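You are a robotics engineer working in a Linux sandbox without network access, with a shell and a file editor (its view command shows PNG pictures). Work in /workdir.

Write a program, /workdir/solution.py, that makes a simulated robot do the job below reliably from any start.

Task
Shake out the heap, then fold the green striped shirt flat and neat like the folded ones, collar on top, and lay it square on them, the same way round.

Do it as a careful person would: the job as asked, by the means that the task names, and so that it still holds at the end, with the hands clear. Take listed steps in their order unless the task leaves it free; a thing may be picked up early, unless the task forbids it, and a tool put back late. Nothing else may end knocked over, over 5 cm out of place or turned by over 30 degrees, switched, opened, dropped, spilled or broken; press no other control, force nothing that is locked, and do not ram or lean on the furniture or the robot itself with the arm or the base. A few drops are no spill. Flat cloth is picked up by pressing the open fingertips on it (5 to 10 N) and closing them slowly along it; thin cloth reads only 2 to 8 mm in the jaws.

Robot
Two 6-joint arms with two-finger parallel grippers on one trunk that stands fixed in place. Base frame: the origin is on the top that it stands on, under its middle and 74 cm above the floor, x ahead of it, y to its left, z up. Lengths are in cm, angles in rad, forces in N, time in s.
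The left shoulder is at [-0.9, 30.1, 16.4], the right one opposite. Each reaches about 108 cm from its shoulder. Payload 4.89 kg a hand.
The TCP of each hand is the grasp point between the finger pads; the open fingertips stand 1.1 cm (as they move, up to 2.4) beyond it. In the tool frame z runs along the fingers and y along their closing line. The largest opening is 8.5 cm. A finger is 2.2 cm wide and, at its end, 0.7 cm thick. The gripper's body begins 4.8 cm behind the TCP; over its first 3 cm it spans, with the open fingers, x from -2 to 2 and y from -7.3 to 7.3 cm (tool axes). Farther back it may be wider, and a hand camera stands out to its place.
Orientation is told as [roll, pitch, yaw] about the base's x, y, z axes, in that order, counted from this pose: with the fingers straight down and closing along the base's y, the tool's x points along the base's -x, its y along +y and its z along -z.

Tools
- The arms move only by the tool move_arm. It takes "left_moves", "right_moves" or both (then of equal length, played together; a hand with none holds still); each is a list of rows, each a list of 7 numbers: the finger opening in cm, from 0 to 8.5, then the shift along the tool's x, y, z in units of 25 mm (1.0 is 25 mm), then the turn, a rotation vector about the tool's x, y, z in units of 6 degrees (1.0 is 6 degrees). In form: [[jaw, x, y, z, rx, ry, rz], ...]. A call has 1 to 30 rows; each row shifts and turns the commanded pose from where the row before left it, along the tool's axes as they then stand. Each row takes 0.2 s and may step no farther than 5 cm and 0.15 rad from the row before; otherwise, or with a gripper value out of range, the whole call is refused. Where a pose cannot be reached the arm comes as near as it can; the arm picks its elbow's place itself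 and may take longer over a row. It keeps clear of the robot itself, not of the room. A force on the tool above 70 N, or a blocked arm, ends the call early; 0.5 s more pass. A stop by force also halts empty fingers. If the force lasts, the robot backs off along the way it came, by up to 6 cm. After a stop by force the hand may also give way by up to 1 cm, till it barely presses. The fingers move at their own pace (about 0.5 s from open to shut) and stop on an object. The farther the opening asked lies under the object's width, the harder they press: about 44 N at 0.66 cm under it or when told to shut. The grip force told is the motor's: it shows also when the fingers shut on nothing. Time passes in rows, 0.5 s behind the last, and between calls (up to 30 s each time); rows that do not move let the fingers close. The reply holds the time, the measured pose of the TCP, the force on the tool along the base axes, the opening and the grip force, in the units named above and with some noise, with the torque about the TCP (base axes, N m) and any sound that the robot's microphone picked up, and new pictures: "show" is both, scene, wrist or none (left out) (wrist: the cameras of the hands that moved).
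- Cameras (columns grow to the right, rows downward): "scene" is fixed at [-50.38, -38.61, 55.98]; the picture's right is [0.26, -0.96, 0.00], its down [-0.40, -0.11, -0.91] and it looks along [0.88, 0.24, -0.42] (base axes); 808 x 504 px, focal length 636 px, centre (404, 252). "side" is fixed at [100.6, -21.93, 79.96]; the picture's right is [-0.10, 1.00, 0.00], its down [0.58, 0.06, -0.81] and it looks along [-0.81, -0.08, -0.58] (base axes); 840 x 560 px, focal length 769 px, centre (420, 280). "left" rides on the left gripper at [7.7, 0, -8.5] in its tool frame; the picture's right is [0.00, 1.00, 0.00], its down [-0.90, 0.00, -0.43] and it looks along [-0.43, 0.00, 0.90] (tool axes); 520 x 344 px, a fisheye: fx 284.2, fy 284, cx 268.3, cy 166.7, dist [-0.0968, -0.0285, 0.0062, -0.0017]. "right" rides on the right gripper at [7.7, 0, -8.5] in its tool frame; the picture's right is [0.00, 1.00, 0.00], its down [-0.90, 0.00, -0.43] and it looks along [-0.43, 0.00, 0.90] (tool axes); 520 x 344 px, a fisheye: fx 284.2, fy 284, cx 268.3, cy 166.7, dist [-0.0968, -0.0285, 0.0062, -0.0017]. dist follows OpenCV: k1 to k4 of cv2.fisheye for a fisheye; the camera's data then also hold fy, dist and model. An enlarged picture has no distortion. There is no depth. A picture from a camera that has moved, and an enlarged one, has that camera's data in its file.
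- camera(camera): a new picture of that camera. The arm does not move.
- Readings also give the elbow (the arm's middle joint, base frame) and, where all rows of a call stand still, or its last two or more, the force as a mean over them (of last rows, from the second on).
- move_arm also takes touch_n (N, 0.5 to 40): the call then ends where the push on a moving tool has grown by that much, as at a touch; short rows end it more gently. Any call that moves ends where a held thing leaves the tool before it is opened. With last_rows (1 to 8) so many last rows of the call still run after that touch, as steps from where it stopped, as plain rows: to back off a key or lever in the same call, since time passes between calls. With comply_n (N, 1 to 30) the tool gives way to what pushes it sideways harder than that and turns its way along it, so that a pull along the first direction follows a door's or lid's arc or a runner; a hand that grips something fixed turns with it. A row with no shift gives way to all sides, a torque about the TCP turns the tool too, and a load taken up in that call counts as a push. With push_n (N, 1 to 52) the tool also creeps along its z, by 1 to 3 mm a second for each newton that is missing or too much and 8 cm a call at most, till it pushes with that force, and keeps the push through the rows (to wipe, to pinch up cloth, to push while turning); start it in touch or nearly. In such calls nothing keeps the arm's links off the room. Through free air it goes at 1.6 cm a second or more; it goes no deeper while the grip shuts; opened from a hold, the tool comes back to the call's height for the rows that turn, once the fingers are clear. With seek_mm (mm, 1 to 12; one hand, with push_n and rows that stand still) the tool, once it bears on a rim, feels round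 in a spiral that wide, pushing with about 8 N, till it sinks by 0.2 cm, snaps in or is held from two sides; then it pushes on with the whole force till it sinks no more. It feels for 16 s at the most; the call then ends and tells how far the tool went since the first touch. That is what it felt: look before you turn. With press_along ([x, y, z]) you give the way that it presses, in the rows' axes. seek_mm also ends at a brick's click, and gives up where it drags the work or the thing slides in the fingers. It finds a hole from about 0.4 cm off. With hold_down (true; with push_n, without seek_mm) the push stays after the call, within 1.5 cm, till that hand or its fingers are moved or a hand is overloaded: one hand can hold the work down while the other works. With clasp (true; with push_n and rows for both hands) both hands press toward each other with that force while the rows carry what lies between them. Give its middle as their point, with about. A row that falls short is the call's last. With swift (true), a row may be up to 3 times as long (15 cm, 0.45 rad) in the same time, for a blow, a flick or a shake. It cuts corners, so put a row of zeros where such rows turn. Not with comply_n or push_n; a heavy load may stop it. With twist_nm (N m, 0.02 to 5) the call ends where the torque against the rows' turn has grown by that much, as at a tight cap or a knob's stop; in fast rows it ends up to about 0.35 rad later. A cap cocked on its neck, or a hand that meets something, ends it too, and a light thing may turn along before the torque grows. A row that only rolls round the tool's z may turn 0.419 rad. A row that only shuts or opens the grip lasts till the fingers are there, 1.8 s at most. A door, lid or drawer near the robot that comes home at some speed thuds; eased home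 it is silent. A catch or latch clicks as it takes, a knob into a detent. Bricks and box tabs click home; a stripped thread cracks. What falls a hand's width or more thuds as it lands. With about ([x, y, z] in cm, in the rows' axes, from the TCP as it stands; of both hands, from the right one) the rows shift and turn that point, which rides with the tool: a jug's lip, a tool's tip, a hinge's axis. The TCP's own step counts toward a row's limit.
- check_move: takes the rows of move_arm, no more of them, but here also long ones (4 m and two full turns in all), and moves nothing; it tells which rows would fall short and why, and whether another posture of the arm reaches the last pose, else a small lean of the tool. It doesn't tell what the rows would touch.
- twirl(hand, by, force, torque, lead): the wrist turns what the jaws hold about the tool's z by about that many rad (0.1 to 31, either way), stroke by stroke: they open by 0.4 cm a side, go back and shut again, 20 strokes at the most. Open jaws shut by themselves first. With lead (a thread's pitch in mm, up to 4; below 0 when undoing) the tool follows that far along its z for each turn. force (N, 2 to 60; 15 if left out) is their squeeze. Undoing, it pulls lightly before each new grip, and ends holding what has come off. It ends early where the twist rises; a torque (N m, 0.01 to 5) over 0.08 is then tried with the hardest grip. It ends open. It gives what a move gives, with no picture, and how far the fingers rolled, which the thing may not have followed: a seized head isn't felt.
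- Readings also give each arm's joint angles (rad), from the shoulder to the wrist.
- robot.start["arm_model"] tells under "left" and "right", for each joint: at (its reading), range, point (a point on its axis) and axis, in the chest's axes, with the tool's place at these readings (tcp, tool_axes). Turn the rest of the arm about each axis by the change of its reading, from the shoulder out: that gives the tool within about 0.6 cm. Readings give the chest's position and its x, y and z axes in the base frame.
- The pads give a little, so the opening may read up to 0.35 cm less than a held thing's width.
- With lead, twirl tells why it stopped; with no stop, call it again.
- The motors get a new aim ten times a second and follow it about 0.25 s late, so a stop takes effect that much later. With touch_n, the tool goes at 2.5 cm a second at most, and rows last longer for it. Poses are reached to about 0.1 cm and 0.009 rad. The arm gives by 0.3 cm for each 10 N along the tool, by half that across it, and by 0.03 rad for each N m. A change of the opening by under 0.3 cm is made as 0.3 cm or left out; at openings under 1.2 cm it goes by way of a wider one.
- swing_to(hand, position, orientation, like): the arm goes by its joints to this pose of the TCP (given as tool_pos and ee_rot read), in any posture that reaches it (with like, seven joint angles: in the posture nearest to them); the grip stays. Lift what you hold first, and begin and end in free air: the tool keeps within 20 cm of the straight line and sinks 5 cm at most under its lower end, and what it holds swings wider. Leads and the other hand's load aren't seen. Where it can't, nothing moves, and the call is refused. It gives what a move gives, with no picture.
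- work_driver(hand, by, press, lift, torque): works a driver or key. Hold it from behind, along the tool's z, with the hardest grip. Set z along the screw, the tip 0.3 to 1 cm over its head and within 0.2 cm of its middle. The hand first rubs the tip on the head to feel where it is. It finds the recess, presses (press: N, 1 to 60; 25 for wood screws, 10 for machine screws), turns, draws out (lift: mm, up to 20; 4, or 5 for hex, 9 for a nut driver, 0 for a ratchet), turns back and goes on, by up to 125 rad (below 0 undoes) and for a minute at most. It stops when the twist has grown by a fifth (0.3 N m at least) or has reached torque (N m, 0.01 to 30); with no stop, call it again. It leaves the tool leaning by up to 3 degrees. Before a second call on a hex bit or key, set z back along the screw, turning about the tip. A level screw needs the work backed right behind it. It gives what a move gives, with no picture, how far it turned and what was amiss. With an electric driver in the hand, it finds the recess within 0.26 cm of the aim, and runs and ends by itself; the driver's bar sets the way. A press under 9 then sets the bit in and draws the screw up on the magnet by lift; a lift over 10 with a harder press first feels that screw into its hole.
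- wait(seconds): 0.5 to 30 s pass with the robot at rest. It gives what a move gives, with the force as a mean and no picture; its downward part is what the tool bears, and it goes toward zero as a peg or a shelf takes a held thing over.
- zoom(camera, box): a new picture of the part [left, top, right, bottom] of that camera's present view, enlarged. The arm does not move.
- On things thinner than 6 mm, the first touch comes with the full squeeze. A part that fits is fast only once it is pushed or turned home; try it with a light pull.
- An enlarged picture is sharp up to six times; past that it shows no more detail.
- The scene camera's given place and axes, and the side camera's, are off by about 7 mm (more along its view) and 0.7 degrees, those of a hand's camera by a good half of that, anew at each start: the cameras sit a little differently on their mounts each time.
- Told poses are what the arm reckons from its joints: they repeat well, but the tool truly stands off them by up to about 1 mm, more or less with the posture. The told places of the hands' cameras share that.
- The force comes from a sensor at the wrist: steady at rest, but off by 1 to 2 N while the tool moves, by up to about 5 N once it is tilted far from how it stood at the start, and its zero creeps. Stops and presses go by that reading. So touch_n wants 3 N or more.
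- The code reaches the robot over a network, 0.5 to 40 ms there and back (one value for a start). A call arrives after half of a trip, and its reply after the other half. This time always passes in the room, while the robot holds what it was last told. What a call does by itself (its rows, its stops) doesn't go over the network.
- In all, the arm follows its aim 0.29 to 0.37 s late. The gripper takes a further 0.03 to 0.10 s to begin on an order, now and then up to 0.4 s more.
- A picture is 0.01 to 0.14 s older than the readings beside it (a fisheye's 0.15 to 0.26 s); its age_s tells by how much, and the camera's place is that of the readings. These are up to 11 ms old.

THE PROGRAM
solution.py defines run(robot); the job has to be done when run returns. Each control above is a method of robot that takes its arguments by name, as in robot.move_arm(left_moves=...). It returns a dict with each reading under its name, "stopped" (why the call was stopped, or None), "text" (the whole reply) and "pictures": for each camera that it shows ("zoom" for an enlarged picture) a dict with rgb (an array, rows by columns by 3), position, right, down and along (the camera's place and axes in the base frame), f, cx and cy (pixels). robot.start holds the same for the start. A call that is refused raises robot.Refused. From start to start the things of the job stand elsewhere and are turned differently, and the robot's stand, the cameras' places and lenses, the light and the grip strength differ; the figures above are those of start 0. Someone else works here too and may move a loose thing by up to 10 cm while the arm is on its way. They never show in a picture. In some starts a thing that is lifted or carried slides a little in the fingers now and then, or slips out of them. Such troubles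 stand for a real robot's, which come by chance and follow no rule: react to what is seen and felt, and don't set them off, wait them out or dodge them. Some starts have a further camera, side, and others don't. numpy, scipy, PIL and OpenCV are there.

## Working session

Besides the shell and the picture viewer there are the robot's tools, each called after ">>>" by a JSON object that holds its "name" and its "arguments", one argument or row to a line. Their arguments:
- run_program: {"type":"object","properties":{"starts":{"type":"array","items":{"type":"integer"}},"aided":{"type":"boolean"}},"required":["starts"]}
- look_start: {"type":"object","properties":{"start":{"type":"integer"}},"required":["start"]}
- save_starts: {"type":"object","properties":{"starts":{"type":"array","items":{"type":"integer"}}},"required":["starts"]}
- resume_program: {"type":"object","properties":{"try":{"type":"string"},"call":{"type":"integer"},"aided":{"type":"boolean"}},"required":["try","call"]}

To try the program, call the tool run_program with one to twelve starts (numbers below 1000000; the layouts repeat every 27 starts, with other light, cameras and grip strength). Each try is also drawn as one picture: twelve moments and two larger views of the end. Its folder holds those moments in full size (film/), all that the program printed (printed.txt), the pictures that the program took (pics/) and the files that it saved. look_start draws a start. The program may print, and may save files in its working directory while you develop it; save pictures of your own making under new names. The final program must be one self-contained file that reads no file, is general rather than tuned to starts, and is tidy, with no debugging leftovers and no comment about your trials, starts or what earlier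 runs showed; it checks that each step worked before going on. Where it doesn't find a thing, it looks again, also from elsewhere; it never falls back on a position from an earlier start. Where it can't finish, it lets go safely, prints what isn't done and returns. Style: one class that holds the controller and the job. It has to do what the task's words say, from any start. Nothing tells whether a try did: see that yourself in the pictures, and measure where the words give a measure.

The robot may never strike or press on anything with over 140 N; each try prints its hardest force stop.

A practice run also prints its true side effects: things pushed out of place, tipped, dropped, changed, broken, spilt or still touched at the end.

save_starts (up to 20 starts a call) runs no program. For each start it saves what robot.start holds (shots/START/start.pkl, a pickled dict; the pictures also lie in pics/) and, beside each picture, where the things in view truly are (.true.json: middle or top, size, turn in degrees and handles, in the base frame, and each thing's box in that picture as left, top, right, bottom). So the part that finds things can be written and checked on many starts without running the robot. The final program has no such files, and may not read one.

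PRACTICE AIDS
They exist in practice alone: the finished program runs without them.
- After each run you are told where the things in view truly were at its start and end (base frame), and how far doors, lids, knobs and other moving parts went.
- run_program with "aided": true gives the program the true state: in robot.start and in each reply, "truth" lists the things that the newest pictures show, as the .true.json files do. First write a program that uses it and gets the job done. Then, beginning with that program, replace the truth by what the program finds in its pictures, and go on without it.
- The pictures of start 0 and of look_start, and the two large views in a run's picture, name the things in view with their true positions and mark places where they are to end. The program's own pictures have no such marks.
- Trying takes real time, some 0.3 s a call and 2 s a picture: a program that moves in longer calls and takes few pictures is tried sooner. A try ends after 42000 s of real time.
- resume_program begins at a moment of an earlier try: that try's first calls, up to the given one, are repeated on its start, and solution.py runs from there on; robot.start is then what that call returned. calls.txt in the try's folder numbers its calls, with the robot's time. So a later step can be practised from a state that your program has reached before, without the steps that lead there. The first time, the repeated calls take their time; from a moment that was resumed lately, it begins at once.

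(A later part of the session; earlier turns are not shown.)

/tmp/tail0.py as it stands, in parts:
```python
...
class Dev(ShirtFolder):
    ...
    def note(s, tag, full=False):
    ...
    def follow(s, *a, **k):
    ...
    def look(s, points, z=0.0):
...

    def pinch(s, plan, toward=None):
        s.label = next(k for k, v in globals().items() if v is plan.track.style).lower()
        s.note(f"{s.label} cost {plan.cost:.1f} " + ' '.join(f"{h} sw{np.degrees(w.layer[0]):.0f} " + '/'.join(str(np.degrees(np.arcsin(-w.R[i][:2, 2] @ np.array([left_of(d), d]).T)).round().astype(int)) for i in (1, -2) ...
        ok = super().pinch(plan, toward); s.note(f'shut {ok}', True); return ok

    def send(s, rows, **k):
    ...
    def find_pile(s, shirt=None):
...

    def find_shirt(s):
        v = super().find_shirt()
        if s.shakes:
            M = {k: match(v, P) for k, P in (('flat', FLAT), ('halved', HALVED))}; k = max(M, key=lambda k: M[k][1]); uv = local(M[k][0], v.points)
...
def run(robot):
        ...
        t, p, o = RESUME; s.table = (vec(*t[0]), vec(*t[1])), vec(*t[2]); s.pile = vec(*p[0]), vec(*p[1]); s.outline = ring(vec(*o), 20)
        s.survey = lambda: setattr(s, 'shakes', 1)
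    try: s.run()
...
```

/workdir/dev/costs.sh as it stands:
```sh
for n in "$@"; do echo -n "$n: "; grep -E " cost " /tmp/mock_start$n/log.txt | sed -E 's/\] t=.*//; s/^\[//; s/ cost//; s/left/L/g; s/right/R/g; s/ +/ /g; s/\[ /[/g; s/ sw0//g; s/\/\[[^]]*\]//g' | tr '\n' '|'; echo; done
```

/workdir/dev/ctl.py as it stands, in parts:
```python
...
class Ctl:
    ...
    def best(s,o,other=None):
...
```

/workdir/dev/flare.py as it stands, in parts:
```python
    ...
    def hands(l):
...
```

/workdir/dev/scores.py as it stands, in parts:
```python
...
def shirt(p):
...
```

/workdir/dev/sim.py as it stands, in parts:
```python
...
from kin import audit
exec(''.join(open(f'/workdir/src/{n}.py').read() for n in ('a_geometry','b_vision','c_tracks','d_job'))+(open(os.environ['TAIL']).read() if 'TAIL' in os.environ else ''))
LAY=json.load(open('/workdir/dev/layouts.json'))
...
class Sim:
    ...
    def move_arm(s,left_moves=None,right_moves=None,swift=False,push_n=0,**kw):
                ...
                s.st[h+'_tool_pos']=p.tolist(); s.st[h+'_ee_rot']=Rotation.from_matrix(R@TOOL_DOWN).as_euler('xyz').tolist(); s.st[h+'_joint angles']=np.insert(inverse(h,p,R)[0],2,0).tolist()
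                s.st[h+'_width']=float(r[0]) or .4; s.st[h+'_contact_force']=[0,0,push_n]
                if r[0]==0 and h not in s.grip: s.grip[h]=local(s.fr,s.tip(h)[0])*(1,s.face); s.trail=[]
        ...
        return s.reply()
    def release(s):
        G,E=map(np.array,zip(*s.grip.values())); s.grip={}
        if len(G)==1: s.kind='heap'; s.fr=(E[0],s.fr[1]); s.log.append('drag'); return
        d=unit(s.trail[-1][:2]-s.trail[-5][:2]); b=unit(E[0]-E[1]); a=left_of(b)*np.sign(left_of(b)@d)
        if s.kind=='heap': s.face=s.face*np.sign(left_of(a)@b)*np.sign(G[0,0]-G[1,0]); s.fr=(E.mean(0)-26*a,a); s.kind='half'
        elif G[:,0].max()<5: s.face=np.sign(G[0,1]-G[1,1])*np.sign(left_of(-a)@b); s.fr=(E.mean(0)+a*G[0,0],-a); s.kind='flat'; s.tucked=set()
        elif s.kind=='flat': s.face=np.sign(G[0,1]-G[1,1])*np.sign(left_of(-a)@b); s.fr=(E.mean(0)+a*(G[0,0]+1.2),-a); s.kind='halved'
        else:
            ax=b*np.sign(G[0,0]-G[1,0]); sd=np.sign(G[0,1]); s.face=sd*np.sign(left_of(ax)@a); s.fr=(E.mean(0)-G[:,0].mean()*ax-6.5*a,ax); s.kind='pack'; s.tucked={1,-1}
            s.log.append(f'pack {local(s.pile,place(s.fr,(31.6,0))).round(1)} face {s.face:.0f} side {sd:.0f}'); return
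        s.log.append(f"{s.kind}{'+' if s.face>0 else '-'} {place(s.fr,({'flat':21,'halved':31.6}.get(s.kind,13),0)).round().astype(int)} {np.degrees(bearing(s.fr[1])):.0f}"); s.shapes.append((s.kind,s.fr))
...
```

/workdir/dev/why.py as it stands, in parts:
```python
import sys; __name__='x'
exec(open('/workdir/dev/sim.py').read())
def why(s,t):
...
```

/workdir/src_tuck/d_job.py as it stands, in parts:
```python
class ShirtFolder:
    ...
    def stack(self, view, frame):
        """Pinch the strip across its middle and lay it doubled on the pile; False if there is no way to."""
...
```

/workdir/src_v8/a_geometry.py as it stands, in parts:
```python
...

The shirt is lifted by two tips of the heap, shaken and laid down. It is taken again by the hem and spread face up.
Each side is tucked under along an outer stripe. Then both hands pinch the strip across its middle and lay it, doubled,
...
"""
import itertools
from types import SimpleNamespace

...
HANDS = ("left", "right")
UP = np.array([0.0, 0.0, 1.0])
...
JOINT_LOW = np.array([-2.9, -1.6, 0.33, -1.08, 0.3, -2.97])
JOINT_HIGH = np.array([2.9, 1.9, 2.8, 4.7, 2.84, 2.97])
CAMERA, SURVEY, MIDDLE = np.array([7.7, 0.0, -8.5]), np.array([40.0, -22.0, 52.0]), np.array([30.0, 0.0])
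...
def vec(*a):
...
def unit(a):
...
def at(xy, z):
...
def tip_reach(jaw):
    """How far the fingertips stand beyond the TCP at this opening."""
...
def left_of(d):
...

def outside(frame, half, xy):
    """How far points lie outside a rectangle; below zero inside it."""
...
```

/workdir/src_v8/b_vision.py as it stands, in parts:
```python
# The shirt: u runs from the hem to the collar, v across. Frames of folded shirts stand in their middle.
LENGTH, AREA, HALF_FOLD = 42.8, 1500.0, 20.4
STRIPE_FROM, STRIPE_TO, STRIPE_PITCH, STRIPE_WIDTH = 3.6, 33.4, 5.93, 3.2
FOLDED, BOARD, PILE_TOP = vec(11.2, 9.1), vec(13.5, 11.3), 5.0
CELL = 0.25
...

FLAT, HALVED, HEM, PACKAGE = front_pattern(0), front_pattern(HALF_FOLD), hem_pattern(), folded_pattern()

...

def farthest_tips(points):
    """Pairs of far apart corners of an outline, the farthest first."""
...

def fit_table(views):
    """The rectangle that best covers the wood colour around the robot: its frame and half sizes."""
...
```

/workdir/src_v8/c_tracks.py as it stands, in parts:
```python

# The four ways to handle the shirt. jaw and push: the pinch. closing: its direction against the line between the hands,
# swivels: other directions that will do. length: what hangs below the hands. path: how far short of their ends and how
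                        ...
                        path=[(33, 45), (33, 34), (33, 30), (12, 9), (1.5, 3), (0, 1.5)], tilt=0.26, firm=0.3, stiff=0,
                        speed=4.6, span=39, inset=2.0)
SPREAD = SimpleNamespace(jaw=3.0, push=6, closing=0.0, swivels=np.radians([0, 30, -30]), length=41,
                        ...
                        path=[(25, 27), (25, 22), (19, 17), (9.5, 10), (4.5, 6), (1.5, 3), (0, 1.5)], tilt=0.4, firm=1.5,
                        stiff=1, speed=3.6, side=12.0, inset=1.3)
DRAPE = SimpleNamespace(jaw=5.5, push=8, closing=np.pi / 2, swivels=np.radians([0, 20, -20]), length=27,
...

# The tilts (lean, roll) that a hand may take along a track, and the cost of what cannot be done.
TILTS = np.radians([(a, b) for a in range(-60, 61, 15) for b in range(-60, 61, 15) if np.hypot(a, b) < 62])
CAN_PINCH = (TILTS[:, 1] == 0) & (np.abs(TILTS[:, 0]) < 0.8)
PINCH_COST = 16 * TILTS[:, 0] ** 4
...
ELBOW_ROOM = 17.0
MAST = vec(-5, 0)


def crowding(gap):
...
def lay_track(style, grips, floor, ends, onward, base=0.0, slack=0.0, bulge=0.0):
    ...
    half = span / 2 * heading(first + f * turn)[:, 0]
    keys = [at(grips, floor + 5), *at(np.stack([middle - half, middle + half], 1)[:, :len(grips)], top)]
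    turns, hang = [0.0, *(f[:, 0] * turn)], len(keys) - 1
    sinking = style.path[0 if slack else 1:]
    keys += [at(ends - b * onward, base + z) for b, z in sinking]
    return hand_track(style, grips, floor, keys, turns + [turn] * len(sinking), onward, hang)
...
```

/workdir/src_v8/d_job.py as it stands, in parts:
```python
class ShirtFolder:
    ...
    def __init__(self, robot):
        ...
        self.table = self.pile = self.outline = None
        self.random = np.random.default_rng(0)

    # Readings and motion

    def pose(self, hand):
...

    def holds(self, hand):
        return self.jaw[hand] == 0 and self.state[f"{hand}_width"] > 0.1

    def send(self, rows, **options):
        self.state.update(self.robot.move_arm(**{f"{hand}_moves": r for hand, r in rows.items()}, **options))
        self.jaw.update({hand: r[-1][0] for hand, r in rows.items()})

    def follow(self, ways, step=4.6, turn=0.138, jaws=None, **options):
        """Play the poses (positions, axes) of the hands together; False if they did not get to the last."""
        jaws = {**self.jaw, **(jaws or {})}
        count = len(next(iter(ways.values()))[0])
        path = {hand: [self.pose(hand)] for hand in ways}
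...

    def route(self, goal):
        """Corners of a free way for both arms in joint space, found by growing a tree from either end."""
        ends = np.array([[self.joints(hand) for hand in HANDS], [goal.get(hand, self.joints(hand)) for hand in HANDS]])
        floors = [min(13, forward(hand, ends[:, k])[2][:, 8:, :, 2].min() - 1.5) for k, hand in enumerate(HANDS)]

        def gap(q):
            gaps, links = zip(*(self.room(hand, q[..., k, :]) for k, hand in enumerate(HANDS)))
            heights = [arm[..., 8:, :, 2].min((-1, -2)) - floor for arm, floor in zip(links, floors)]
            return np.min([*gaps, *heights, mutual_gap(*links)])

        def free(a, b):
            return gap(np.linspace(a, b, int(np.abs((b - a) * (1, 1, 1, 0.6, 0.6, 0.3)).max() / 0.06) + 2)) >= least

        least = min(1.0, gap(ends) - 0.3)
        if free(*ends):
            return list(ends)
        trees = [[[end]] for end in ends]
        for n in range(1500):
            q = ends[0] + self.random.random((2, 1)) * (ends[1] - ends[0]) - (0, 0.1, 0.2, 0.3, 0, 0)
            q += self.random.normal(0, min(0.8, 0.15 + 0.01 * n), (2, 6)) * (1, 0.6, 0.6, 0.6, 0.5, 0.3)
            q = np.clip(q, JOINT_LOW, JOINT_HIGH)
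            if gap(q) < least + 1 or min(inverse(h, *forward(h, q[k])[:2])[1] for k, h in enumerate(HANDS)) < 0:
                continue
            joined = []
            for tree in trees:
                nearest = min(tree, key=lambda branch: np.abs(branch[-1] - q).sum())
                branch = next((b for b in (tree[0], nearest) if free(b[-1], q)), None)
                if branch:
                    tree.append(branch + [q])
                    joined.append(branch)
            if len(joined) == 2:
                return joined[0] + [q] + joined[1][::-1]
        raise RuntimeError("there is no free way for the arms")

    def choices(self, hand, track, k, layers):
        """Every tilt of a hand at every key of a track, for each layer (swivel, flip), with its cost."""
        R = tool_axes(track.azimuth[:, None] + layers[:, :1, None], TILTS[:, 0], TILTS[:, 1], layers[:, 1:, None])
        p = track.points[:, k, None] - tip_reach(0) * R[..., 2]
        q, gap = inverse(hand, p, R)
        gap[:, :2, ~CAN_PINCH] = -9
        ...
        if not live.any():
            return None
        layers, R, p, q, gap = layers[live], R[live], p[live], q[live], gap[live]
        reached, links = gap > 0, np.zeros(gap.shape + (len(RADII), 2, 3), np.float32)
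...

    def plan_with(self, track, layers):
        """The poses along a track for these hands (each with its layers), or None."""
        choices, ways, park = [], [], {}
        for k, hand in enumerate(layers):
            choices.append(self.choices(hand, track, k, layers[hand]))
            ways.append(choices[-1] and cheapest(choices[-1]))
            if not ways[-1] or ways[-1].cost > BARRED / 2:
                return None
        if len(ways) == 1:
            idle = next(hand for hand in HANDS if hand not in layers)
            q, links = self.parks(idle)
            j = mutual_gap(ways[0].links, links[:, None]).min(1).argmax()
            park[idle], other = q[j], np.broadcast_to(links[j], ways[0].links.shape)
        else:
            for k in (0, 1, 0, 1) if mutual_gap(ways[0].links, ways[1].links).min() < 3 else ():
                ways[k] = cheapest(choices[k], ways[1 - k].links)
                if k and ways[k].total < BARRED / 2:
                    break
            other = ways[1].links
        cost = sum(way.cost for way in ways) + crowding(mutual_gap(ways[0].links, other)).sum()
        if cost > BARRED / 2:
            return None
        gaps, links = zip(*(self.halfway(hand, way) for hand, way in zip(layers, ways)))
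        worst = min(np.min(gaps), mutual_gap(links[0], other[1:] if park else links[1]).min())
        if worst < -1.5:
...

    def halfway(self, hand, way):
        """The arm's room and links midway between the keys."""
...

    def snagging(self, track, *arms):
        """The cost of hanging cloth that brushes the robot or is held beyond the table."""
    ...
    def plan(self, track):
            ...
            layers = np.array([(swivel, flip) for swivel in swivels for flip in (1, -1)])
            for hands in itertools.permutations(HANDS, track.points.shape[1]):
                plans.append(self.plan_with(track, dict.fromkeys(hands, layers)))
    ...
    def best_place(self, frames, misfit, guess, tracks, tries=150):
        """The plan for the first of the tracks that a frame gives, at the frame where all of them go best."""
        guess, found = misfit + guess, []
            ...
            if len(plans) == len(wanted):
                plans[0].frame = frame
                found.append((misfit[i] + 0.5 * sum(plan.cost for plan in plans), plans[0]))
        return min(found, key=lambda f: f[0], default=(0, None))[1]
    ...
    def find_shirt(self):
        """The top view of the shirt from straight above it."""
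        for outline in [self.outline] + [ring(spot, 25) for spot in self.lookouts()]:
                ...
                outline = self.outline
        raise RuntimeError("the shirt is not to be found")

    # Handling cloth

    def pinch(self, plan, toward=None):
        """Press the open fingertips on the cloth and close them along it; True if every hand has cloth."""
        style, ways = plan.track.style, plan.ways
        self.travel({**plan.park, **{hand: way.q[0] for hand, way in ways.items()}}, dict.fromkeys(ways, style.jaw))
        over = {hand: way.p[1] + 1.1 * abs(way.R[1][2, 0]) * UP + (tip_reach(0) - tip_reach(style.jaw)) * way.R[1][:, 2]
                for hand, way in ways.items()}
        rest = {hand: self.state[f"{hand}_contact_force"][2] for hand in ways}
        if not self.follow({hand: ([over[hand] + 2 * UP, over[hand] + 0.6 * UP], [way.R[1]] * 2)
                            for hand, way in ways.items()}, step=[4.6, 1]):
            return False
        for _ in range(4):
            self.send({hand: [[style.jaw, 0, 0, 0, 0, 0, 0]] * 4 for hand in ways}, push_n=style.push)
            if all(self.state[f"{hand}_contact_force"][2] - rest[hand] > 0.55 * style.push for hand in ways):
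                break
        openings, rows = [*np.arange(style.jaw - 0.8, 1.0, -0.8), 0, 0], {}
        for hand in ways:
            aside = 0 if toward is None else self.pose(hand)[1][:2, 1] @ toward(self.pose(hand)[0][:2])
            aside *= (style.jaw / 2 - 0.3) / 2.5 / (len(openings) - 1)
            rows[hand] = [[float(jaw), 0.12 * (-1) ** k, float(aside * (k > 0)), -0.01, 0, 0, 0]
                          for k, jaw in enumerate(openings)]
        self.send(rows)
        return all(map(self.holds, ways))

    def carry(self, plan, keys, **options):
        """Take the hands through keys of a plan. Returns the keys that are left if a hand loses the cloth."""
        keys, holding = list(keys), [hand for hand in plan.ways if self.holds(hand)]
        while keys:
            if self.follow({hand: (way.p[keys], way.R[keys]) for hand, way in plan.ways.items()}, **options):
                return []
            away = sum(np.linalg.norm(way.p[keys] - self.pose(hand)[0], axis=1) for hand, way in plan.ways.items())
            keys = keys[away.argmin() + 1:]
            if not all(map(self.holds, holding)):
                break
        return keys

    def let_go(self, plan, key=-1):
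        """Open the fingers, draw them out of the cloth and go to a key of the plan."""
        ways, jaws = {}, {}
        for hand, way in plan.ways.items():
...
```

```bash
cd /workdir; python - <<'E'
import re
def sub(path, old, new, count=1):
    s=open(path).read(); assert s.count(old)>=1,(path,old[:60]); open(path,'w').write(s.replace(old,new,count))
def between(path, a, b, new):
    s=open(path).read(); i=s.index(a); j=s.index(b,i) if b else len(s); open(path,'w').write(s[:i]+new+s[j:])
A,B,C,D=(f'src/{n}.py' for n in ('a_geometry','b_vision','c_tracks','d_job'))
between(A,'The shirt is lifted','"""\nimport','''Both hands lift the shirt by two tips of the heap, shake it and lay it down. They take it again by the hem and spread it
face up, then across its middle and lay it down doubled. Last they pinch it along one side and drape it on the pile, so
that both sides end up underneath. A look from above after every step decides what comes next.
Lengths are in cm, angles in rad.
''')
sub(B,'42.8, 1500.0, 20.4','42.8, 1500.0, 21.2')
sub(B,'FOLDED, BOARD, PILE_TOP = vec(11.2, 9.1), vec(13.5, 11.3), 5.0','FOLDED, BOARD, PILE_TOP, THICKNESS = vec(11.2, 9.1), vec(13.5, 11.3), 5.0, 2.3')
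sub(B,'FLAT, HALVED, HEM, PACKAGE = front_pattern(0), front_pattern(HALF_FOLD), hem_pattern(), folded_pattern()','FLAT, HALVED, HEM, PACKAGE = front_pattern(0), front_pattern(HALF_FOLD - 0.6), hem_pattern(), folded_pattern()')
between(B,'def farthest_tips','def fit_table','''def extent(view, frame):
    """The lowest and the highest u and v of the cloth."""
    return np.percentile(local(frame, view.points), (0.2, 99.8), axis=0)


def farthest_tips(points):
    """Pairs of far apart corners of an outline, the farthest first."""
    hull = cv2.convexHull(points.astype(np.float32))[:, 0].astype(float)
    pairs = []
    for pair in sorted(itertools.combinations(hull, 2), key=lambda p: -np.linalg.norm(p[0] - p[1])):
        pair = np.array(pair)
        if all(min(np.abs(pair - p).max(), np.abs(pair[::-1] - p).max()) > 6 for p in pairs):
            pairs.append(pair)
    return pairs[:8]


def sleeve_tips(points, frame):
    u, v = local(frame, points).T
    return points[[np.argmax(side * v - 0.3 * np.abs(u - 29)) for side in (1, -1)]]


def inside_tips(points, tips, depth):
    """Points this far in from tips of the cloth, in the middle of the cloth there."""
    middles = [points[np.linalg.norm(points - tip, axis=1) < 2 * depth].mean(0) for tip in tips]
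    return tips + depth * unit(middles - tips)


''')
between(C,'# The four ways','# The tilts','''# The four ways to handle the shirt. jaw, push: the pinch. thin: the least that the shut jaws should read. closing: their
# direction against the line between the hands. swivels: other directions that will do. length: what hangs below the
# hands. path: how far short of their ends and how high the hands are as they lay it down. gather: the share by which they
# come together at the end. tilt: how far the wrists lean ahead. firm: how much that matters. stiff: the cost of twisting
# the held cloth. speed: cm a row.
SHAKE = SimpleNamespace(jaw=3.5, push=6, thin=0.1, closing=np.pi / 2, swivels=np.radians([0, 45, -45, 90]), length=29,
                        path=[(29, 45), (29, 34), (29, 30), (10, 11), (2, 4.5), (0, 2.5)], gather=0.22, tilt=0.26,
                        firm=0.3, stiff=0, speed=4.6, span=39, inset=2.0)
SPREAD = SimpleNamespace(jaw=3.0, push=6, thin=0.1, closing=0.0, swivels=np.radians([0, 30, -30]), length=41,
                         path=[(46, 50), (46, 42), (16.5, 12.5), (1.5, 3), (0, 1.5)], gather=0, tilt=0.2,
                         firm=1.5, stiff=0, speed=4.3, side=13.2, inset=1.0)
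HALVE = SimpleNamespace(jaw=3.5, push=6, thin=0.1, closing=np.pi / 2, swivels=np.radians([0, 20, -20]), length=21,
                        path=[(25, 27), (25, 22), (19, 17), (9.5, 10), (4.5, 6), (1.5, 3), (0, 1.5)], gather=0, tilt=0.4,
                        firm=1.5, stiff=1, speed=3.6, side=12.0, inset=1.3)
DRAPE = SimpleNamespace(jaw=5.5, push=8, thin=0.53, closing=np.pi / 2, swivels=np.radians([0, 20, -20]), length=27,
                        path=[(4.5, 33), (4.5, 29), (10, 23.5), (17, 17), (9, 9.5), (1.5, 3), (0, 1.5)], gather=0, tilt=0.4,
                        firm=1.5, stiff=1, speed=2.5, grips=np.array([[-8.2, 9.2], [6.4, 9.2]]), inset=2.2)

''')
sub(C,'(np.abs(TILTS[:, 0]) < 0.8)','(np.abs(TILTS[:, 0]) < 0.6)')
sub(C,'MAST = vec(-5, 0)\n','MAST = vec(-5, 0)\nROUNDS = 24\n')
sub(C,"keys = [at(grips, floor + 5), *at(np.stack([middle - half, middle + half], 1)[:, :len(grips)], top)]","keys = [at(grips, floor + 5), *at(np.stack([middle - half, middle + half], 1), top)]")
sub(C,"keys += [at(ends - b * onward, base + z) for b, z in sinking]","inward = style.gather * (ends.mean(0) - ends)\n    keys += [at(ends - b * onward + np.interp(z, (2.5, 14), (1, 0)) * inward, base + z) for b, z in sinking]")
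sub(D,'''        self.random = np.random.default_rng(0)
''','''        self.random = np.random.default_rng(0)
        self.last = None  # how the shirt was last laid down
        self.misses = self.vain_shakes = self.knocks = 0
''')
sub(D,'''        self.jaw.update({hand: r[-1][0] for hand, r in rows.items()})
''','''        self.jaw.update({hand: r[-1][0] for hand, r in rows.items()})
        stopped = self.state["stopped"]
        if stopped and "touch_n" not in options and "left the tool" not in stopped:
            self.knocks += 1
            raise RuntimeError("an arm has met something")
''')
between(D,'    def route(self, goal):','    def choices(','''    def route(self, goal):
        """Corners of a free way for both arms in joint space, found by growing a tree from either end."""
        ends = np.array([[self.joints(hand) for hand in HANDS], [goal.get(hand, self.joints(hand)) for hand in HANDS]])
        floors = [min(13, forward(hand, ends[:, k])[2][:, 8:, :, 2].min() - 1.5) for k, hand in enumerate(HANDS)]

        def gap(q):
            gaps, links = zip(*(self.room(hand, q[:, k]) for k, hand in enumerate(HANDS)))
            heights = [arm[:, 8:, :, 2].min((-1, -2)) - floor for arm, floor in zip(links, floors)]
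            ranges = [inverse(hand, *forward(hand, q[:, k])[:2])[1] + 1 for k, hand in enumerate(HANDS)]
            return np.min([*gaps, *heights, *ranges, mutual_gap(*links)], 0)

        def advance(a, b):
            """How far the arms get on the straight way from a to b, and whether that is all the way."""
            q = np.linspace(a, b, int(np.abs((b - a) * (1, 1, 1, 0.6, 0.6, 0.3)).max() / 0.06) + 2)
            blocked = gap(q) < least
            return (q[max(0, blocked.argmax() - 2)], False) if blocked.any() else (b, True)

        def grow(tree, q):
            branch = min(tree, key=lambda branch: np.square(branch[-1] - q).sum())
            end, arrived = advance(branch[-1], q)
            tree.append(branch + [end])
            return arrived

        least = min(1.0, gap(ends).min() - 0.3)
        trees, q = [[[end]] for end in ends], ends[1]
        for n in range(1200):
            grow(trees[n % 2], q)
            if grow(trees[1 - n % 2], trees[n % 2][-1][-1]):
                way, corners = trees[0][-1] + trees[1][-1][::-1], [0]
                while corners[-1] < len(way) - 1:
                    later = range(len(way) - 1, corners[-1] + 1, -1)
                    corners.append(next((i for i in later if advance(way[corners[-1]], way[i])[1]), corners[-1] + 1))
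                return [way[i] for i in corners]
            q = ends[0] + self.random.random((2, 1)) * (ends[1] - ends[0]) - (0, 0.1, 0.2, 0.3, 0, 0)
            q += self.random.normal(0, min(0.8, 0.15 + 0.01 * n), (2, 6)) * (1, 0.6, 0.6, 0.6, 0.5, 0.3)
            q = np.where(self.random.random((2, 1)) < 0.25, ends[1 - n % 2], np.clip(q, JOINT_LOW, JOINT_HIGH))
        raise RuntimeError("there is no free way for the arms")

''')
between(D,'    def plan_with(','    def halfway(','''    def plan_with(self, track, layers):
        """The poses along a track for the hands in this order (each with its layers), or None."""
        choices, ways = [], []
        for k, hand in enumerate(layers):
            choices.append(self.choices(hand, track, k, layers[hand]))
            ways.append(choices[-1] and cheapest(choices[-1]))
            if not ways[-1] or ways[-1].cost > BARRED / 2:
                return None
        for k in (0, 1, 0, 1) if mutual_gap(ways[0].links, ways[1].links).min() < 3 else ():
            ways[k] = cheapest(choices[k], ways[1 - k].links)
            if k and ways[k].total < BARRED / 2:
                break
        arms = [way.links for way in ways]
        cost = sum(way.cost for way in ways) + crowding(mutual_gap(*arms)).sum()
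        if cost > BARRED / 2:
            return None
        gaps, links = zip(*map(self.halfway, layers, ways))
        worst = min(np.min(gaps), mutual_gap(*links).min())
        if worst < -1.5:
            return None
        return SimpleNamespace(cost=cost + 4 * excess(-worst) + self.snagging(track, arms), track=track,
                               ways=dict(zip(layers, ways)))

''')
sub(D,'def snagging(self, track, *arms):','def snagging(self, track, arms):')
sub(D,'for hands in itertools.permutations(HANDS, track.points.shape[1]):','for hands in (HANDS, HANDS[::-1]):')
sub(D,'''        """The top view of the shirt from straight above it."""''','''        """The top view of the shirt from straight above it, or None if it is nowhere on the table."""''')
sub(D,'''        raise RuntimeError("the shirt is not to be found")
''','''        return None
''')
between(D,'    # Handling cloth',None,'''    # Handling cloth

    def pinch(self, plan):
        """Press the open fingertips on the cloth and close them along it; True if both hands have enough of it."""
        style, ways = plan.track.style, plan.ways
        jaw, push = style.jaw + 0.8 * min(self.misses, 2), style.push + min(self.misses, 2)
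        self.travel({hand: way.q[0] for hand, way in ways.items()}, dict.fromkeys(ways, jaw))
        over = {hand: way.p[1] + 1.1 * abs(way.R[1][2, 0]) * UP + (tip_reach(0) - tip_reach(jaw)) * way.R[1][:, 2]
                for hand, way in ways.items()}
        rest = {hand: self.state[f"{hand}_contact_force"][2] for hand in ways}
        if not self.follow({hand: ([over[hand] + 2 * UP, over[hand] + 0.6 * UP], [way.R[1]] * 2)
                            for hand, way in ways.items()}, step=[4.6, 1]):
            return False
        for _ in range(5):
            self.send({hand: [[jaw, 0, 0, 0, 0, 0, 0]] * 4 for hand in ways}, push_n=push)
            if all(self.state[f"{hand}_contact_force"][2] - rest[hand] > 0.55 * push for hand in ways):
                break
        openings, rows = [*np.arange(jaw - 0.8, 1.0, -0.8), 0, 0], {}
        for hand in ways:
            # Where the jaws close along the line between the hands, the inner finger stays in its place.
            p, R = self.pose(hand)
            inward = np.cos(style.closing) * R[:, 1] @ unit(plan.track.points[0].mean(0) - at(p, plan.track.points[0, 0, 2]))
            aside = inward * (jaw / 2 - 0.3) / 2.5 / (len(openings) - 1)
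            rows[hand] = [[float(opening), 0.12 * (-1) ** k, float(aside * (k > 0)), -0.01, 0, 0, 0]
                          for k, opening in enumerate(openings)]
        self.send(rows)
        return all(self.holds(hand, style.thin if self.misses < 2 else 0.1) for hand in ways)

    def carry(self, plan, keys, **options):
        """Take the hands through keys of a plan. Returns the keys that are left if a hand loses the cloth."""
        keys, holding = list(keys), [hand for hand in plan.ways if self.holds(hand)]
        while keys:
            if self.follow({hand: (way.p[keys], way.R[keys]) for hand, way in plan.ways.items()}, **options):
                return []
            away = sum(np.linalg.norm(way.p[keys] - self.pose(hand)[0], axis=1) for hand, way in plan.ways.items())
            keys = keys[away.argmin() + 1:]
            if not all(map(self.holds, holding)):
                break
        return keys

    def let_go(self, plan, key=-1):
        """Open the fingers, draw them out of the cloth and go to a key of the plan."""
        ways, jaws = {}, {}
        for hand, way in plan.ways.items():
            p, R = self.pose(hand)
            ways[hand] = [p - back * R[:, 2] for back in (0.3, 0.6, 0.9, 3)] + [way.p[key]], [R] * 4 + [way.R[key]]
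            jaws[hand] = min(8.5, max(2.5, self.state[f"{hand}_width"] + 1.8))
        self.follow(ways, 3.5, jaws=jaws)

    def take(self, plan):
        """Pinch the cloth and bring it to where it hangs; False, with empty hands, if that fails."""
        self.misses += 1 if not self.pinch(plan) else -self.misses
        if self.misses:
            self.let_go(plan, 0)
            return False
        keys = range(2, plan.track.hang + 1)
        left = self.carry(plan, keys, step=4.8)
        if all(map(self.holds, HANDS)):
            return True
        if plan.track.style in (HALVE, DRAPE):
            self.carry(plan, range(keys.stop - len(left) - 1, 1, -1))
            self.let_go(plan, 0)
        else:
            self.lay(plan, keys.stop - len(left))
        return False

    def lay(self, plan, first=None):
        """Lay the cloth down along the rest of the plan and let go."""
        keys = range(first or plan.track.hang + 1, len(plan.track.points) - 1)
        while keys:
            keys = self.carry(plan, keys, step=plan.track.style.speed)
        self.last, self.outline = plan.track.style, place(plan.frame, plan.track.style.outline)
        self.let_go(plan)

    def release(self):
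        """Lower what the hands still hold, open them and raise them."""
        def shift(hands, rise, **options):
            self.follow({hand: ([self.pose(hand)[0] + rise * UP], [self.pose(hand)[1]]) for hand in hands}, **options)

        holding = list(filter(self.holds, HANDS))
        if holding:
            with contextlib.suppress(RuntimeError, self.robot.Refused):
                shift(holding, min(0, PILE_TOP + 7 - min(self.pose(hand)[0][2] for hand in holding)), touch_n=10)
        low = [hand for hand in HANDS if hand in holding or self.pose(hand)[0][2] < 13]
        if low:
            with contextlib.suppress(RuntimeError, self.robot.Refused):
                shift(low, 0, jaws=dict.fromkeys(low, 4.0))
                shift(low, 8)

    # The job

    def shake(self, grips, floor, safe, widest):
        """Lift the shirt by two points, stretch and shake it and lay it down; False if there is no way to.

        The hands part to the safe span, and on to the widest one unless the cloth gets taut before.
        """
        def track(frame, span):
            ends = place(frame, [(12, span / 2), (12, -span / 2)])
            ends = ends[::1 if effort(grips, ends) < effort(grips, ends[::-1]) else -1]
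            return lay_track(SHAKE, grips, floor, ends, frame[1], slack=max(0.1, span - safe))

        if not self.plan(pinch_track(SHAKE, grips)):
            return False
        body = [(u, v, 1, 0.6) for u in (-6, 2, 10) for v in (4, 12)] + [(-13, v, 2, 1.2) for v in (3, 10, 16)]
        frames, misfit = self.places(body + [(12, 16, 3, 1), (0, 17, 0, 0.3), (-7, 17, 1, 0.6), (-18, 15, 0, 0.2)])
        ends, hem = (place(frames, [(u, v), (u, -v)]) for u, v in ((12, 0.4 * widest), (-12, 14)))
        guess = np.minimum(effort(grips, ends), effort(grips, ends[:, ::-1])) + effort(hem)
        plan = self.best_place(frames, misfit, guess, lambda frame: [
            *(pinch_track(SPREAD, place(frame, [(u, 14), (u, -14)])) for u in (-9, -14)), track(frame, widest)])
        if plan and self.take(plan):
            taut = plan.track.hang + 1
            self.follow({hand: (way.p[[taut]], way.R[[taut]]) for hand, way in plan.ways.items()}, touch_n=4)
            span = np.linalg.norm(np.subtract(*(p + tip_reach(0) * R[:, 2] for p, R in map(self.pose, HANDS))))
            if span < widest - 1:
                layers = {hand: way.layer[None] for hand, way in plan.ways.items()}
                narrower = self.plan_with(track(plan.frame, max(safe, span - 1.5)), layers)
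                if narrower:
                    plan.track, plan.ways, taut = narrower.track, narrower.ways, narrower.track.hang + 1
                self.carry(plan, [taut])
            self.carry(plan, taut + np.array([1, 0, 1, 0, 0]), step=14, turn=0.42, swift=True)
            self.vain_shakes += 1
            self.lay(plan, taut + 1)
        return bool(plan)

    def shake_out(self, view, frame):
        """Shake the shirt by its sleeves if its frame is known, else by two tips; False if there is no way to."""
        pairs = [sleeve_tips(view.points, frame)] * bool(frame) + farthest_tips(view.points)
        first = (self.vain_shakes + self.misses // 2) % 4
        for tips in pairs[first:] + pairs[:first]:
            grips = inside_tips(view.points, tips, SHAKE.inset + 0.5 * min(self.misses, 2))
            apart = np.linalg.norm(grips[1] - grips[0])
            widest = max(SHAKE.span, apart)
            safe = min(widest, apart * (0.5 + 0.5 * np.sqrt(max(1, AREA / area(view)))))
            if self.shake(grips, 0.3 + self.ground(grips, 0.5), safe, widest):
                return True
        return False

    def spread(self, view, hem):
        """Lift the shirt by the corners of its hem and lay it out face up; False if there is no way to."""
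        uv, sides = local(hem, view.points), (SPREAD.side, -SPREAD.side)
        grips = place(hem, [(uv[np.abs(uv[:, 1] - v) < 1.5, 0].min(initial=3) + SPREAD.inset, v) for v in sides])
        face_up = sample(view, 1.0 * view.white, place(hem, grid(5, 12, -11, 11, 0.5))).mean() > 0.2
        ends = np.array([(SPREAD.inset - LENGTH / 2, v) for v in sides])[::1 if face_up else -1]
        middle = np.array([(HALF_FOLD - LENGTH / 2, s * HALVE.side) for s in (1, -1)])
        body = [(u, *rest) for u in np.linspace(-21, 21, 7) for rest in ((3.5, 1, 1), (10, 1.5, 1.2), (15.5, 0.5, 0.5))]
        frames, misfit = self.places(body + [(-21, 14, 1, 0.6), (12, 23, 0, 0.15), (26, 8, 0, 0.15)])
        guess = effort(grips, place(frames, ends)) + effort(place(frames, middle))
        plan = self.best_place(frames, misfit, guess, lambda frame: [
            pinch_track(HALVE, place(frame, middle)), lay_track(SPREAD, grips, 0.3, place(frame, ends), -frame[1])])
        if plan and self.take(plan):
            self.lay(plan)
        return bool(plan)

    def halve(self, view, flat):
        """Lift the shirt across its middle and lay it down doubled, collar on top; False if there is no way to."""
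        u = extent(view, flat)[1, 0] - (LENGTH - HALF_FOLD)
        grips = place(flat, [(u, s * HALVE.side) for s in (1, -1)])
        ends = np.array([(HALVE.inset - FOLDED[0], s * HALVE.side) for s in (1, -1)])
        body = [(u, *rest) for u in (-11, -4, 3, 10) for rest in ((3.5, 1, 1), (10, 1.5, 1.2), (15.5, 0.5, 1))]
        frames, misfit = self.places(body + [(2, 22, 0, 0.3), (15, 10, 0, 0.3)])
        misfit += 0.01 * np.linalg.norm(place(frames, ends) - grips, axis=-1).sum(-1)
        for side in self.drape_sides():
            held = place(frames, DRAPE.grips * (1, side))
            guess = effort(grips, place(frames, ends)) + effort(held, self.drape_ends(side))
            plan = self.best_place(frames, misfit, guess, lambda frame: [
                self.drape_track(frame, side), lay_track(HALVE, grips, 0.3, place(frame, ends), -frame[1])])
            if plan:
                if self.take(plan):
                    self.lay(plan)
                return True
        return False

    def drape_ends(self, side):
        return place(self.pile, (DRAPE.grips - (0, DRAPE.inset)) * (1, side))

    def drape_track(self, frame, side):
        return lay_track(DRAPE, place(frame, DRAPE.grips * (1, side)), 0.5, self.drape_ends(side),
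                         side * left_of(self.pile[1]), PILE_TOP + 0.3, bulge=10 * (self.pile[0][0] < 0))

    def drape_sides(self):
        """The sides of the pile on which the hands can end, the easier first."""
        plans = {side: self.plan(self.drape_track((MIDDLE + (15, 0), self.pile[1]), side)) for side in (1, -1)}
        return sorted(plans, key=lambda side: plans[side].cost if plans[side] else BARRED)

    def drape(self, view, halved):
        """Lift the doubled shirt along one side and drape it on the pile in three; False if there is no way to."""
        frame = place(halved, (extent(view, halved)[:, 0].mean(), 0)), halved[1]
        self.find_pile(frame)
        plan = min(filter(None, (self.plan(self.drape_track(frame, side)) for side in (1, -1))),
                   key=lambda plan: plan.cost, default=None)
        if plan and self.take(plan):
            plan.frame = self.pile
            self.lay(plan)
        return bool(plan)

    def inspect(self):
        """Whether the shirt lies neatly on the pile, and the frame of what lies on top there."""
        view = top_view(self.look(ring(self.pile[0], 17), PILE_TOP), self.pile[0], 32, PILE_TOP + THICKNESS)
        pieces = blobs(keep_only(view, view.mask & (outside(*self.table, view.xy) < 3)), 50)
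        if not pieces:
            return False, self.pile
        frame, score = match(keep_only(view, np.any(pieces, 0)), PACKAGE)
        low, high = extent(view, self.pile)
        off_middle = extent(view, frame)[:, 1].mean()
        neat = score > 0.78 and (high - low < 2 * FOLDED + 2.3).all() and abs(off_middle) < 2
        return neat and frame[1] @ self.pile[1] > np.cos(0.14), frame if score > 0.6 else self.pile

    def lift_off(self, frame):
        """Take the shirt off the pile by one of its sides; False if there is no way to."""
        for side in (1, -1)[::(-1) ** self.misses]:
            grips = place(frame, (DRAPE.grips - (0, DRAPE.inset)) * (1, side))
            apart = np.linalg.norm(grips[1] - grips[0])
            if self.shake(grips, PILE_TOP + THICKNESS, apart, apart):
                return True
        return False

    def advance(self, view):
        """Do the next thing that the shirt on the table needs; False if there is no way to."""
        known = None
        if self.last:
            for shape, length, least, act in ((HALVED, 22.5, 0.8, self.drape), (FLAT, LENGTH, 0.84, self.halve)):
                frame, score = match(view, shape)
                if score > 0.7 and abs(np.ptp(extent(view, frame)[:, 0]) - length) < 2.3:
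                    known = frame
                    if score > least and act(view, frame):
                        return True
            hem, score = match(view, HEM)
            if score > 0.93:
                known, self.vain_shakes = known or hem, 0
                if self.last is not SPREAD and self.spread(view, hem):
                    return True
        return self.shake_out(view, known)

    def step(self):
        """Look, and do what comes next; True once the job is done."""
        if self.outline is None:
            self.survey()
        if self.last is DRAPE:
            neat, frame = self.inspect()
            if neat:
                return True
            possible = self.lift_off(frame)
        else:
            view = self.find_shirt()
            possible = self.advance(view) if view else self.lift_off(self.pile)
        if not possible:
            raise RuntimeError("the shirt is out of reach")
        return False

    def run(self):
        setbacks = []
        for _ in range(ROUNDS):
            try:
                if self.step():
                    print("The shirt lies folded on the pile.")
                    return
            except (RuntimeError, self.robot.Refused) as error:
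                setbacks.append(str(error))
                self.release()
            if len(setbacks) > 3 or self.knocks > 1 or self.misses > 7:
                break
        print("Not done:", "the shirt is not neat on the pile" if self.last else "the shirt is still a heap", *setbacks, sep="\\n")


def run(robot):
    ShirtFolder(robot).run()
''')
sub(D,'''    def holds(self, hand):
        return self.jaw[hand] == 0 and self.state[f"{hand}_width"] > 0.1''','''    def holds(self, hand, least=0.1):
        return self.jaw[hand] == 0 and self.state[f"{hand}_width"] > least''')
sub(D,'''        """The plan for the first of the tracks that a frame gives, at the frame where all of them go best."""''','''        """The plan for the last of the tracks that a frame gives, at the frame where all of them go best."""''')
sub(D,'''                plans[0].frame = frame
                found.append((misfit[i] + 0.5 * sum(plan.cost for plan in plans), plans[0]))''','''                plans[-1].frame = frame
                found.append((misfit[i] + 0.5 * sum(plan.cost for plan in plans), plans[-1]))''')
sub(A,'import itertools\n','import contextlib\nimport itertools\n')
sub(C,'speed=4.6, span=39, inset=2.0)','speed=4.6, span=39, inset=2.0, outline=mirrored((12, 21), (-15, 17)))')
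sub(C,'speed=4.3, side=13.2, inset=1.0)','speed=4.3, side=13.2, inset=1.0, outline=mirrored((-22, 17), (12, 25), (22, 10)))')
sub(C,'speed=3.6, side=12.0, inset=1.3)','speed=3.6, side=12.0, inset=1.3, outline=mirrored((-12, 17), (3, 23), (12, 10)))')
sub(C,'[6.4, 9.2]]), inset=2.2)','[6.4, 9.2]]), inset=2.2, outline=mirrored((-12, 10), (12, 10)))')
sub(A,'def outside(frame','def mirrored(*uv):\n    return np.array([(u, side * v) for u, v in uv for side in (1, -1)], float)\n\n\ndef outside(frame')
sub('dev/sim.py','E.mean(0)-26*a','E.mean(0)-24*a')
sub('dev/sim.py',"float(r[0]) or .4","float(r[0]) or .6")
T='dev/log_tail.py'
sub(T,'def pinch(s, plan, toward=None):','def pinch(s, plan):'); sub(T,'super().pinch(plan, toward)','super().pinch(plan)')
sub(T,'if s.shakes:','if s.last and v:')
sub(T,"s.survey = lambda: setattr(s, 'shakes', 1)","s.last = globals()[RESUME_LAST]")
sub(T,'''    def find_shirt(s):''','''    def release(s):
        s.note('RELEASE ' + traceback.format_exc()[-300:].replace('\\n', ' '), True); super().release()

    def inspect(s):
        r = super().inspect(); s.note(f'inspect {r[0]} {local(s.pile, r[1][0]).round(1)}')
        if not r[0] and globals().get('NO_REDO'): return True, r[1]
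        return r

    def find_shirt(s):''')
E
cat > dev/v0.py <<'E'

VARIANTS={}
E
cat dev/v0.py dev/log_tail.py > /tmp/tail0.py; time TAIL=/tmp/tail0.py TB=400 OMP_NUM_THREADS=1 python dev/sim.py $(seq 0 26); bash dev/costs.sh $(seq 0 26)
```

```text
0 t=5 cpu=2  e "/workdir/dev/sim.py", line 73, in one
    try: run(m)
         ~~~^^^
  File "<string>", line 1175, in run
  File "<string>", line 1078, in run
  File "<string>", line 1069, in step
  File "<string>", line 1056, in advance
  File "<string>", line 951, in shake_out
  File "<string>", line 342, in sleeve_tips
  File "<string>", line 165, in local
TypeError: 'NoneType' object is not subscriptable

1 t=5 cpu=2  e "/workdir/dev/sim.py", line 73, in one
    try: run(m)
         ~~~^^^
  File "<string>", line 1175, in run
  File "<string>", line 1078, in run
  File "<string>", line 1069, in step
  File "<string>", line 1056, in advance
  File "<string>", line 951, in shake_out
  File "<string>", line 342, in sleeve_tips
  File "<string>", line 165, in local
TypeError: 'NoneType' object is not subscriptable

2 t=5 cpu=2  e "/workdir/dev/sim.py", line 73, in one
    try: run(m)
         ~~~^^^
  File "<string>", line 1175, in run
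  File "<string>", line 1078, in run
  File "<string>", line 1069, in step
  File "<string>", line 1056, in advance
  File "<string>", line 951, in shake_out
  File "<string>", line 342, in sleeve_tips
  File "<string>", line 165, in local
TypeError: 'NoneType' object is not subscriptable

3 t=4 cpu=2  e "/workdir/dev/sim.py", line 73, in one
    try: run(m)
         ~~~^^^
  File "<string>", line 1175, in run
  File "<string>", line 1078, in run
  File "<string>", line 1069, in step
  File "<string>", line 1056, in advance
  File "<string>", line 951, in shake_out
  File "<string>", line 342, in sleeve_tips
  File "<string>", line 165, in local
TypeError: 'NoneType' object is not subscriptable

4 t=4 cpu=2  e "/workdir/dev/sim.py", line 73, in one
    try: run(m)
         ~~~^^^
  File "<string>", line 1175, in run
  File "<string>", line 1078, in run
  File "<string>", line 1069, in step
  File "<string>", line 1056, in advance
  File "<string>", line 951, in shake_out
  File "<string>", line 342, in sleeve_tips
  File "<string>", line 165, in local
TypeError: 'NoneType' object is not subscriptable

5 t=4 cpu=2  e "/workdir/dev/sim.py", line 73, in one
    try: run(m)
         ~~~^^^
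  File "<string>", line 1175, in run
  File "<string>", line 1078, in run
  File "<string>", line 1069, in step
  File "<string>", line 1056, in advance
  File "<string>", line 951, in shake_out
  File "<string>", line 342, in sleeve_tips
  File "<string>", line 165, in local
TypeError: 'NoneType' object is not subscriptable

6 t=4 cpu=2  e "/workdir/dev/sim.py", line 73, in one
    try: run(m)
         ~~~^^^
  File "<string>", line 1175, in run
  File "<string>", line 1078, in run
  File "<string>", line 1069, in step
  File "<string>", line 1056, in advance
  File "<string>", line 951, in shake_out
  File "<string>", line 342, in sleeve_tips
  File "<string>", line 165, in local
TypeError: 'NoneType' object is not subscriptable

7 t=5 cpu=2  e "/workdir/dev/sim.py", line 73, in one
    try: run(m)
         ~~~^^^
  File "<string>", line 1175, in run
  File "<string>", line 1078, in run
  File "<string>", line 1069, in step
  File "<string>", line 1056, in advance
  File "<string>", line 951, in shake_out
  File "<string>", line 342, in sleeve_tips
  File "<string>", line 165, in local
TypeError: 'NoneType' object is not subscriptable

8 t=4 cpu=2  e "/workdir/dev/sim.py", line 73, in one
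    try: run(m)
         ~~~^^^
  File "<string>", line 1175, in run
  File "<string>", line 1078, in run
  File "<string>", line 1069, in step
  File "<string>", line 1056, in advance
  File "<string>", line 951, in shake_out
  File "<string>", line 342, in sleeve_tips
  File "<string>", line 165, in local
TypeError: 'NoneType' object is not subscriptable

9 t=5 cpu=2  e "/workdir/dev/sim.py", line 73, in one
    try: run(m)
         ~~~^^^
  File "<string>", line 1175, in run
  File "<string>", line 1078, in run
  File "<string>", line 1069, in step
  File "<string>", line 1056, in advance
  File "<string>", line 951, in shake_out
  File "<string>", line 342, in sleeve_tips
  File "<string>", line 165, in local
TypeError: 'NoneType' object is not subscriptable

10 t=4 cpu=2  e "/workdir/dev/sim.py", line 73, in one
    try: run(m)
         ~~~^^^
  File "<string>", line 1175, in run
  File "<string>", line 1078, in run
  File "<string>", line 1069, in step
  File "<string>", line 1056, in advance
  File "<string>", line 951, in shake_out
  File "<string>", line 342, in sleeve_tips
  File "<string>", line 165, in local
TypeError: 'NoneType' object is not subscriptable

11 t=4 cpu=2  e "/workdir/dev/sim.py", line 73, in one
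    try: run(m)
         ~~~^^^
  File "<string>", line 1175, in run
  File "<string>", line 1078, in run
  File "<string>", line 1069, in step
  File "<string>", line 1056, in advance
  File "<string>", line 951, in shake_out
  File "<string>", line 342, in sleeve_tips
  File "<string>", line 165, in local
TypeError: 'NoneType' object is not subscriptable

12 t=4 cpu=2  e "/workdir/dev/sim.py", line 73, in one
    try: run(m)
         ~~~^^^
  File "<string>", line 1175, in run
  File "<string>", line 1078, in run
  File "<string>", line 1069, in step
  File "<string>", line 1056, in advance
  File "<string>", line 951, in shake_out
  File "<string>", line 342, in sleeve_tips
  File "<string>", line 165, in local
TypeError: 'NoneType' object is not subscriptable

13 t=5 cpu=2  e "/workdir/dev/sim.py", line 73, in one
    try: run(m)
         ~~~^^^
  File "<string>", line 1175, in run
  File "<string>", line 1078, in run
  File "<string>", line 1069, in step
  File "<string>", line 1056, in advance
  File "<string>", line 951, in shake_out
  File "<string>", line 342, in sleeve_tips
  File "<string>", line 165, in local
TypeError: 'NoneType' object is not subscriptable

14 t=4 cpu=2  e "/workdir/dev/sim.py", line 73, in one
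    try: run(m)
         ~~~^^^
  File "<string>", line 1175, in run
  File "<string>", line 1078, in run
  File "<string>", line 1069, in step
  File "<string>", line 1056, in advance
  File "<string>", line 951, in shake_out
  File "<string>", line 342, in sleeve_tips
  File "<string>", line 165, in local
TypeError: 'NoneType' object is not subscriptable

15 t=5 cpu=2  e "/workdir/dev/sim.py", line 73, in one
    try: run(m)
         ~~~^^^
  File "<string>", line 1175, in run
  File "<string>", line 1078, in run
  File "<string>", line 1069, in step
  File "<string>", line 1056, in advance
  File "<string>", line 951, in shake_out
  File "<string>", line 342, in sleeve_tips
  File "<string>", line 165, in local
TypeError: 'NoneType' object is not subscriptable

16 t=5 cpu=2  e "/workdir/dev/sim.py", line 73, in one
    try: run(m)
         ~~~^^^
  File "<string>", line 1175, in run
  File "<string>", line 1078, in run
  File "<string>", line 1069, in step
  File "<string>", line 1056, in advance
  File "<string>", line 951, in shake_out
  File "<string>", line 342, in sleeve_tips
  File "<string>", line 165, in local
TypeError: 'NoneType' object is not subscriptable

17 t=5 cpu=2  e "/workdir/dev/sim.py", line 73, in one
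    try: run(m)
         ~~~^^^
  File "<string>", line 1175, in run
  File "<string>", line 1078, in run
  File "<string>", line 1069, in step
  File "<string>", line 1056, in advance
  File "<string>", line 951, in shake_out
  File "<string>", line 342, in sleeve_tips
  File "<string>", line 165, in local
TypeError: 'NoneType' object is not subscriptable

18 t=4 cpu=2  e "/workdir/dev/sim.py", line 73, in one
    try: run(m)
         ~~~^^^
  File "<string>", line 1175, in run
  File "<string>", line 1078, in run
  File "<string>", line 1069, in step
  File "<string>", line 1056, in advance
  File "<string>", line 951, in shake_out
  File "<string>", line 342, in sleeve_tips
  File "<string>", line 165, in local
TypeError: 'NoneType' object is not subscriptable

19 t=5 cpu=2  e "/workdir/dev/sim.py", line 73, in one
    try: run(m)
         ~~~^^^
  File "<string>", line 1175, in run
  File "<string>", line 1078, in run
  File "<string>", line 1069, in step
  File "<string>", line 1056, in advance
  File "<string>", line 951, in shake_out
  File "<string>", line 342, in sleeve_tips
  File "<string>", line 165, in local
TypeError: 'NoneType' object is not subscriptable

20 t=4 cpu=2  e "/workdir/dev/sim.py", line 73, in one
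    try: run(m)
         ~~~^^^
  File "<string>", line 1175, in run
  File "<string>", line 1078, in run
  File "<string>", line 1069, in step
  File "<string>", line 1056, in advance
  File "<string>", line 951, in shake_out
  File "<string>", line 342, in sleeve_tips
  File "<string>", line 165, in local
TypeError: 'NoneType' object is not subscriptable

21 t=4 cpu=2  e "/workdir/dev/sim.py", line 73, in one
    try: run(m)
         ~~~^^^
  File "<string>", line 1175, in run
  File "<string>", line 1078, in run
  File "<string>", line 1069, in step
  File "<string>", line 1056, in advance
  File "<string>", line 951, in shake_out
  File "<string>", line 342, in sleeve_tips
  File "<string>", line 165, in local
TypeError: 'NoneType' object is not subscriptable

22 t=4 cpu=2  e "/workdir/dev/sim.py", line 73, in one
    try: run(m)
         ~~~^^^
  File "<string>", line 1175, in run
  File "<string>", line 1078, in run
  File "<string>", line 1069, in step
  File "<string>", line 1056, in advance
  File "<string>", line 951, in shake_out
  File "<string>", line 342, in sleeve_tips
  File "<string>", line 165, in local
TypeError: 'NoneType' object is not subscriptable

23 t=4 cpu=2  e "/workdir/dev/sim.py", line 73, in one
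    try: run(m)
         ~~~^^^
  File "<string>", line 1175, in run
  File "<string>", line 1078, in run
  File "<string>", line 1069, in step
  File "<string>", line 1056, in advance
  File "<string>", line 951, in shake_out
  File "<string>", line 342, in sleeve_tips
  File "<string>", line 165, in local
TypeError: 'NoneType' object is not subscriptable

24 t=5 cpu=2  e "/workdir/dev/sim.py", line 73, in one
    try: run(m)
         ~~~^^^
  File "<string>", line 1175, in run
  File "<string>", line 1078, in run
  File "<string>", line 1069, in step
  File "<string>", line 1056, in advance
  File "<string>", line 951, in shake_out
  File "<string>", line 342, in sleeve_tips
  File "<string>", line 165, in local
TypeError: 'NoneType' object is not subscriptable

25 t=4 cpu=2  e "/workdir/dev/sim.py", line 73, in one
    try: run(m)
         ~~~^^^
  File "<string>", line 1175, in run
  File "<string>", line 1078, in run
  File "<string>", line 1069, in step
  File "<string>", line 1056, in advance
  File "<string>", line 951, in shake_out
  File "<string>", line 342, in sleeve_tips
  File "<string>", line 165, in local
TypeError: 'NoneType' object is not subscriptable

26 t=5 cpu=2  e "/workdir/dev/sim.py", line 73, in one
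    try: run(m)
         ~~~^^^
  File "<string>", line 1175, in run
  File "<string>", line 1078, in run
  File "<string>", line 1069, in step
  File "<string>", line 1056, in advance
  File "<string>", line 951, in shake_out
  File "<string>", line 342, in sleeve_tips
  File "<string>", line 165, in local
TypeError: 'NoneType' object is not subscriptable

0: 
1: 
2: 
3: 
4: 
5: 
6: 
7: 
8: 
9: 
10: 
11: 
12: 
13: 
14: 
15: 
16: 
17: 
18: 
19: 
20: 
21: 
22: 
23: 
24: 
25: 
26: 
real	0m27.680s
user	0m49.059s
sys	0m1.717s
```

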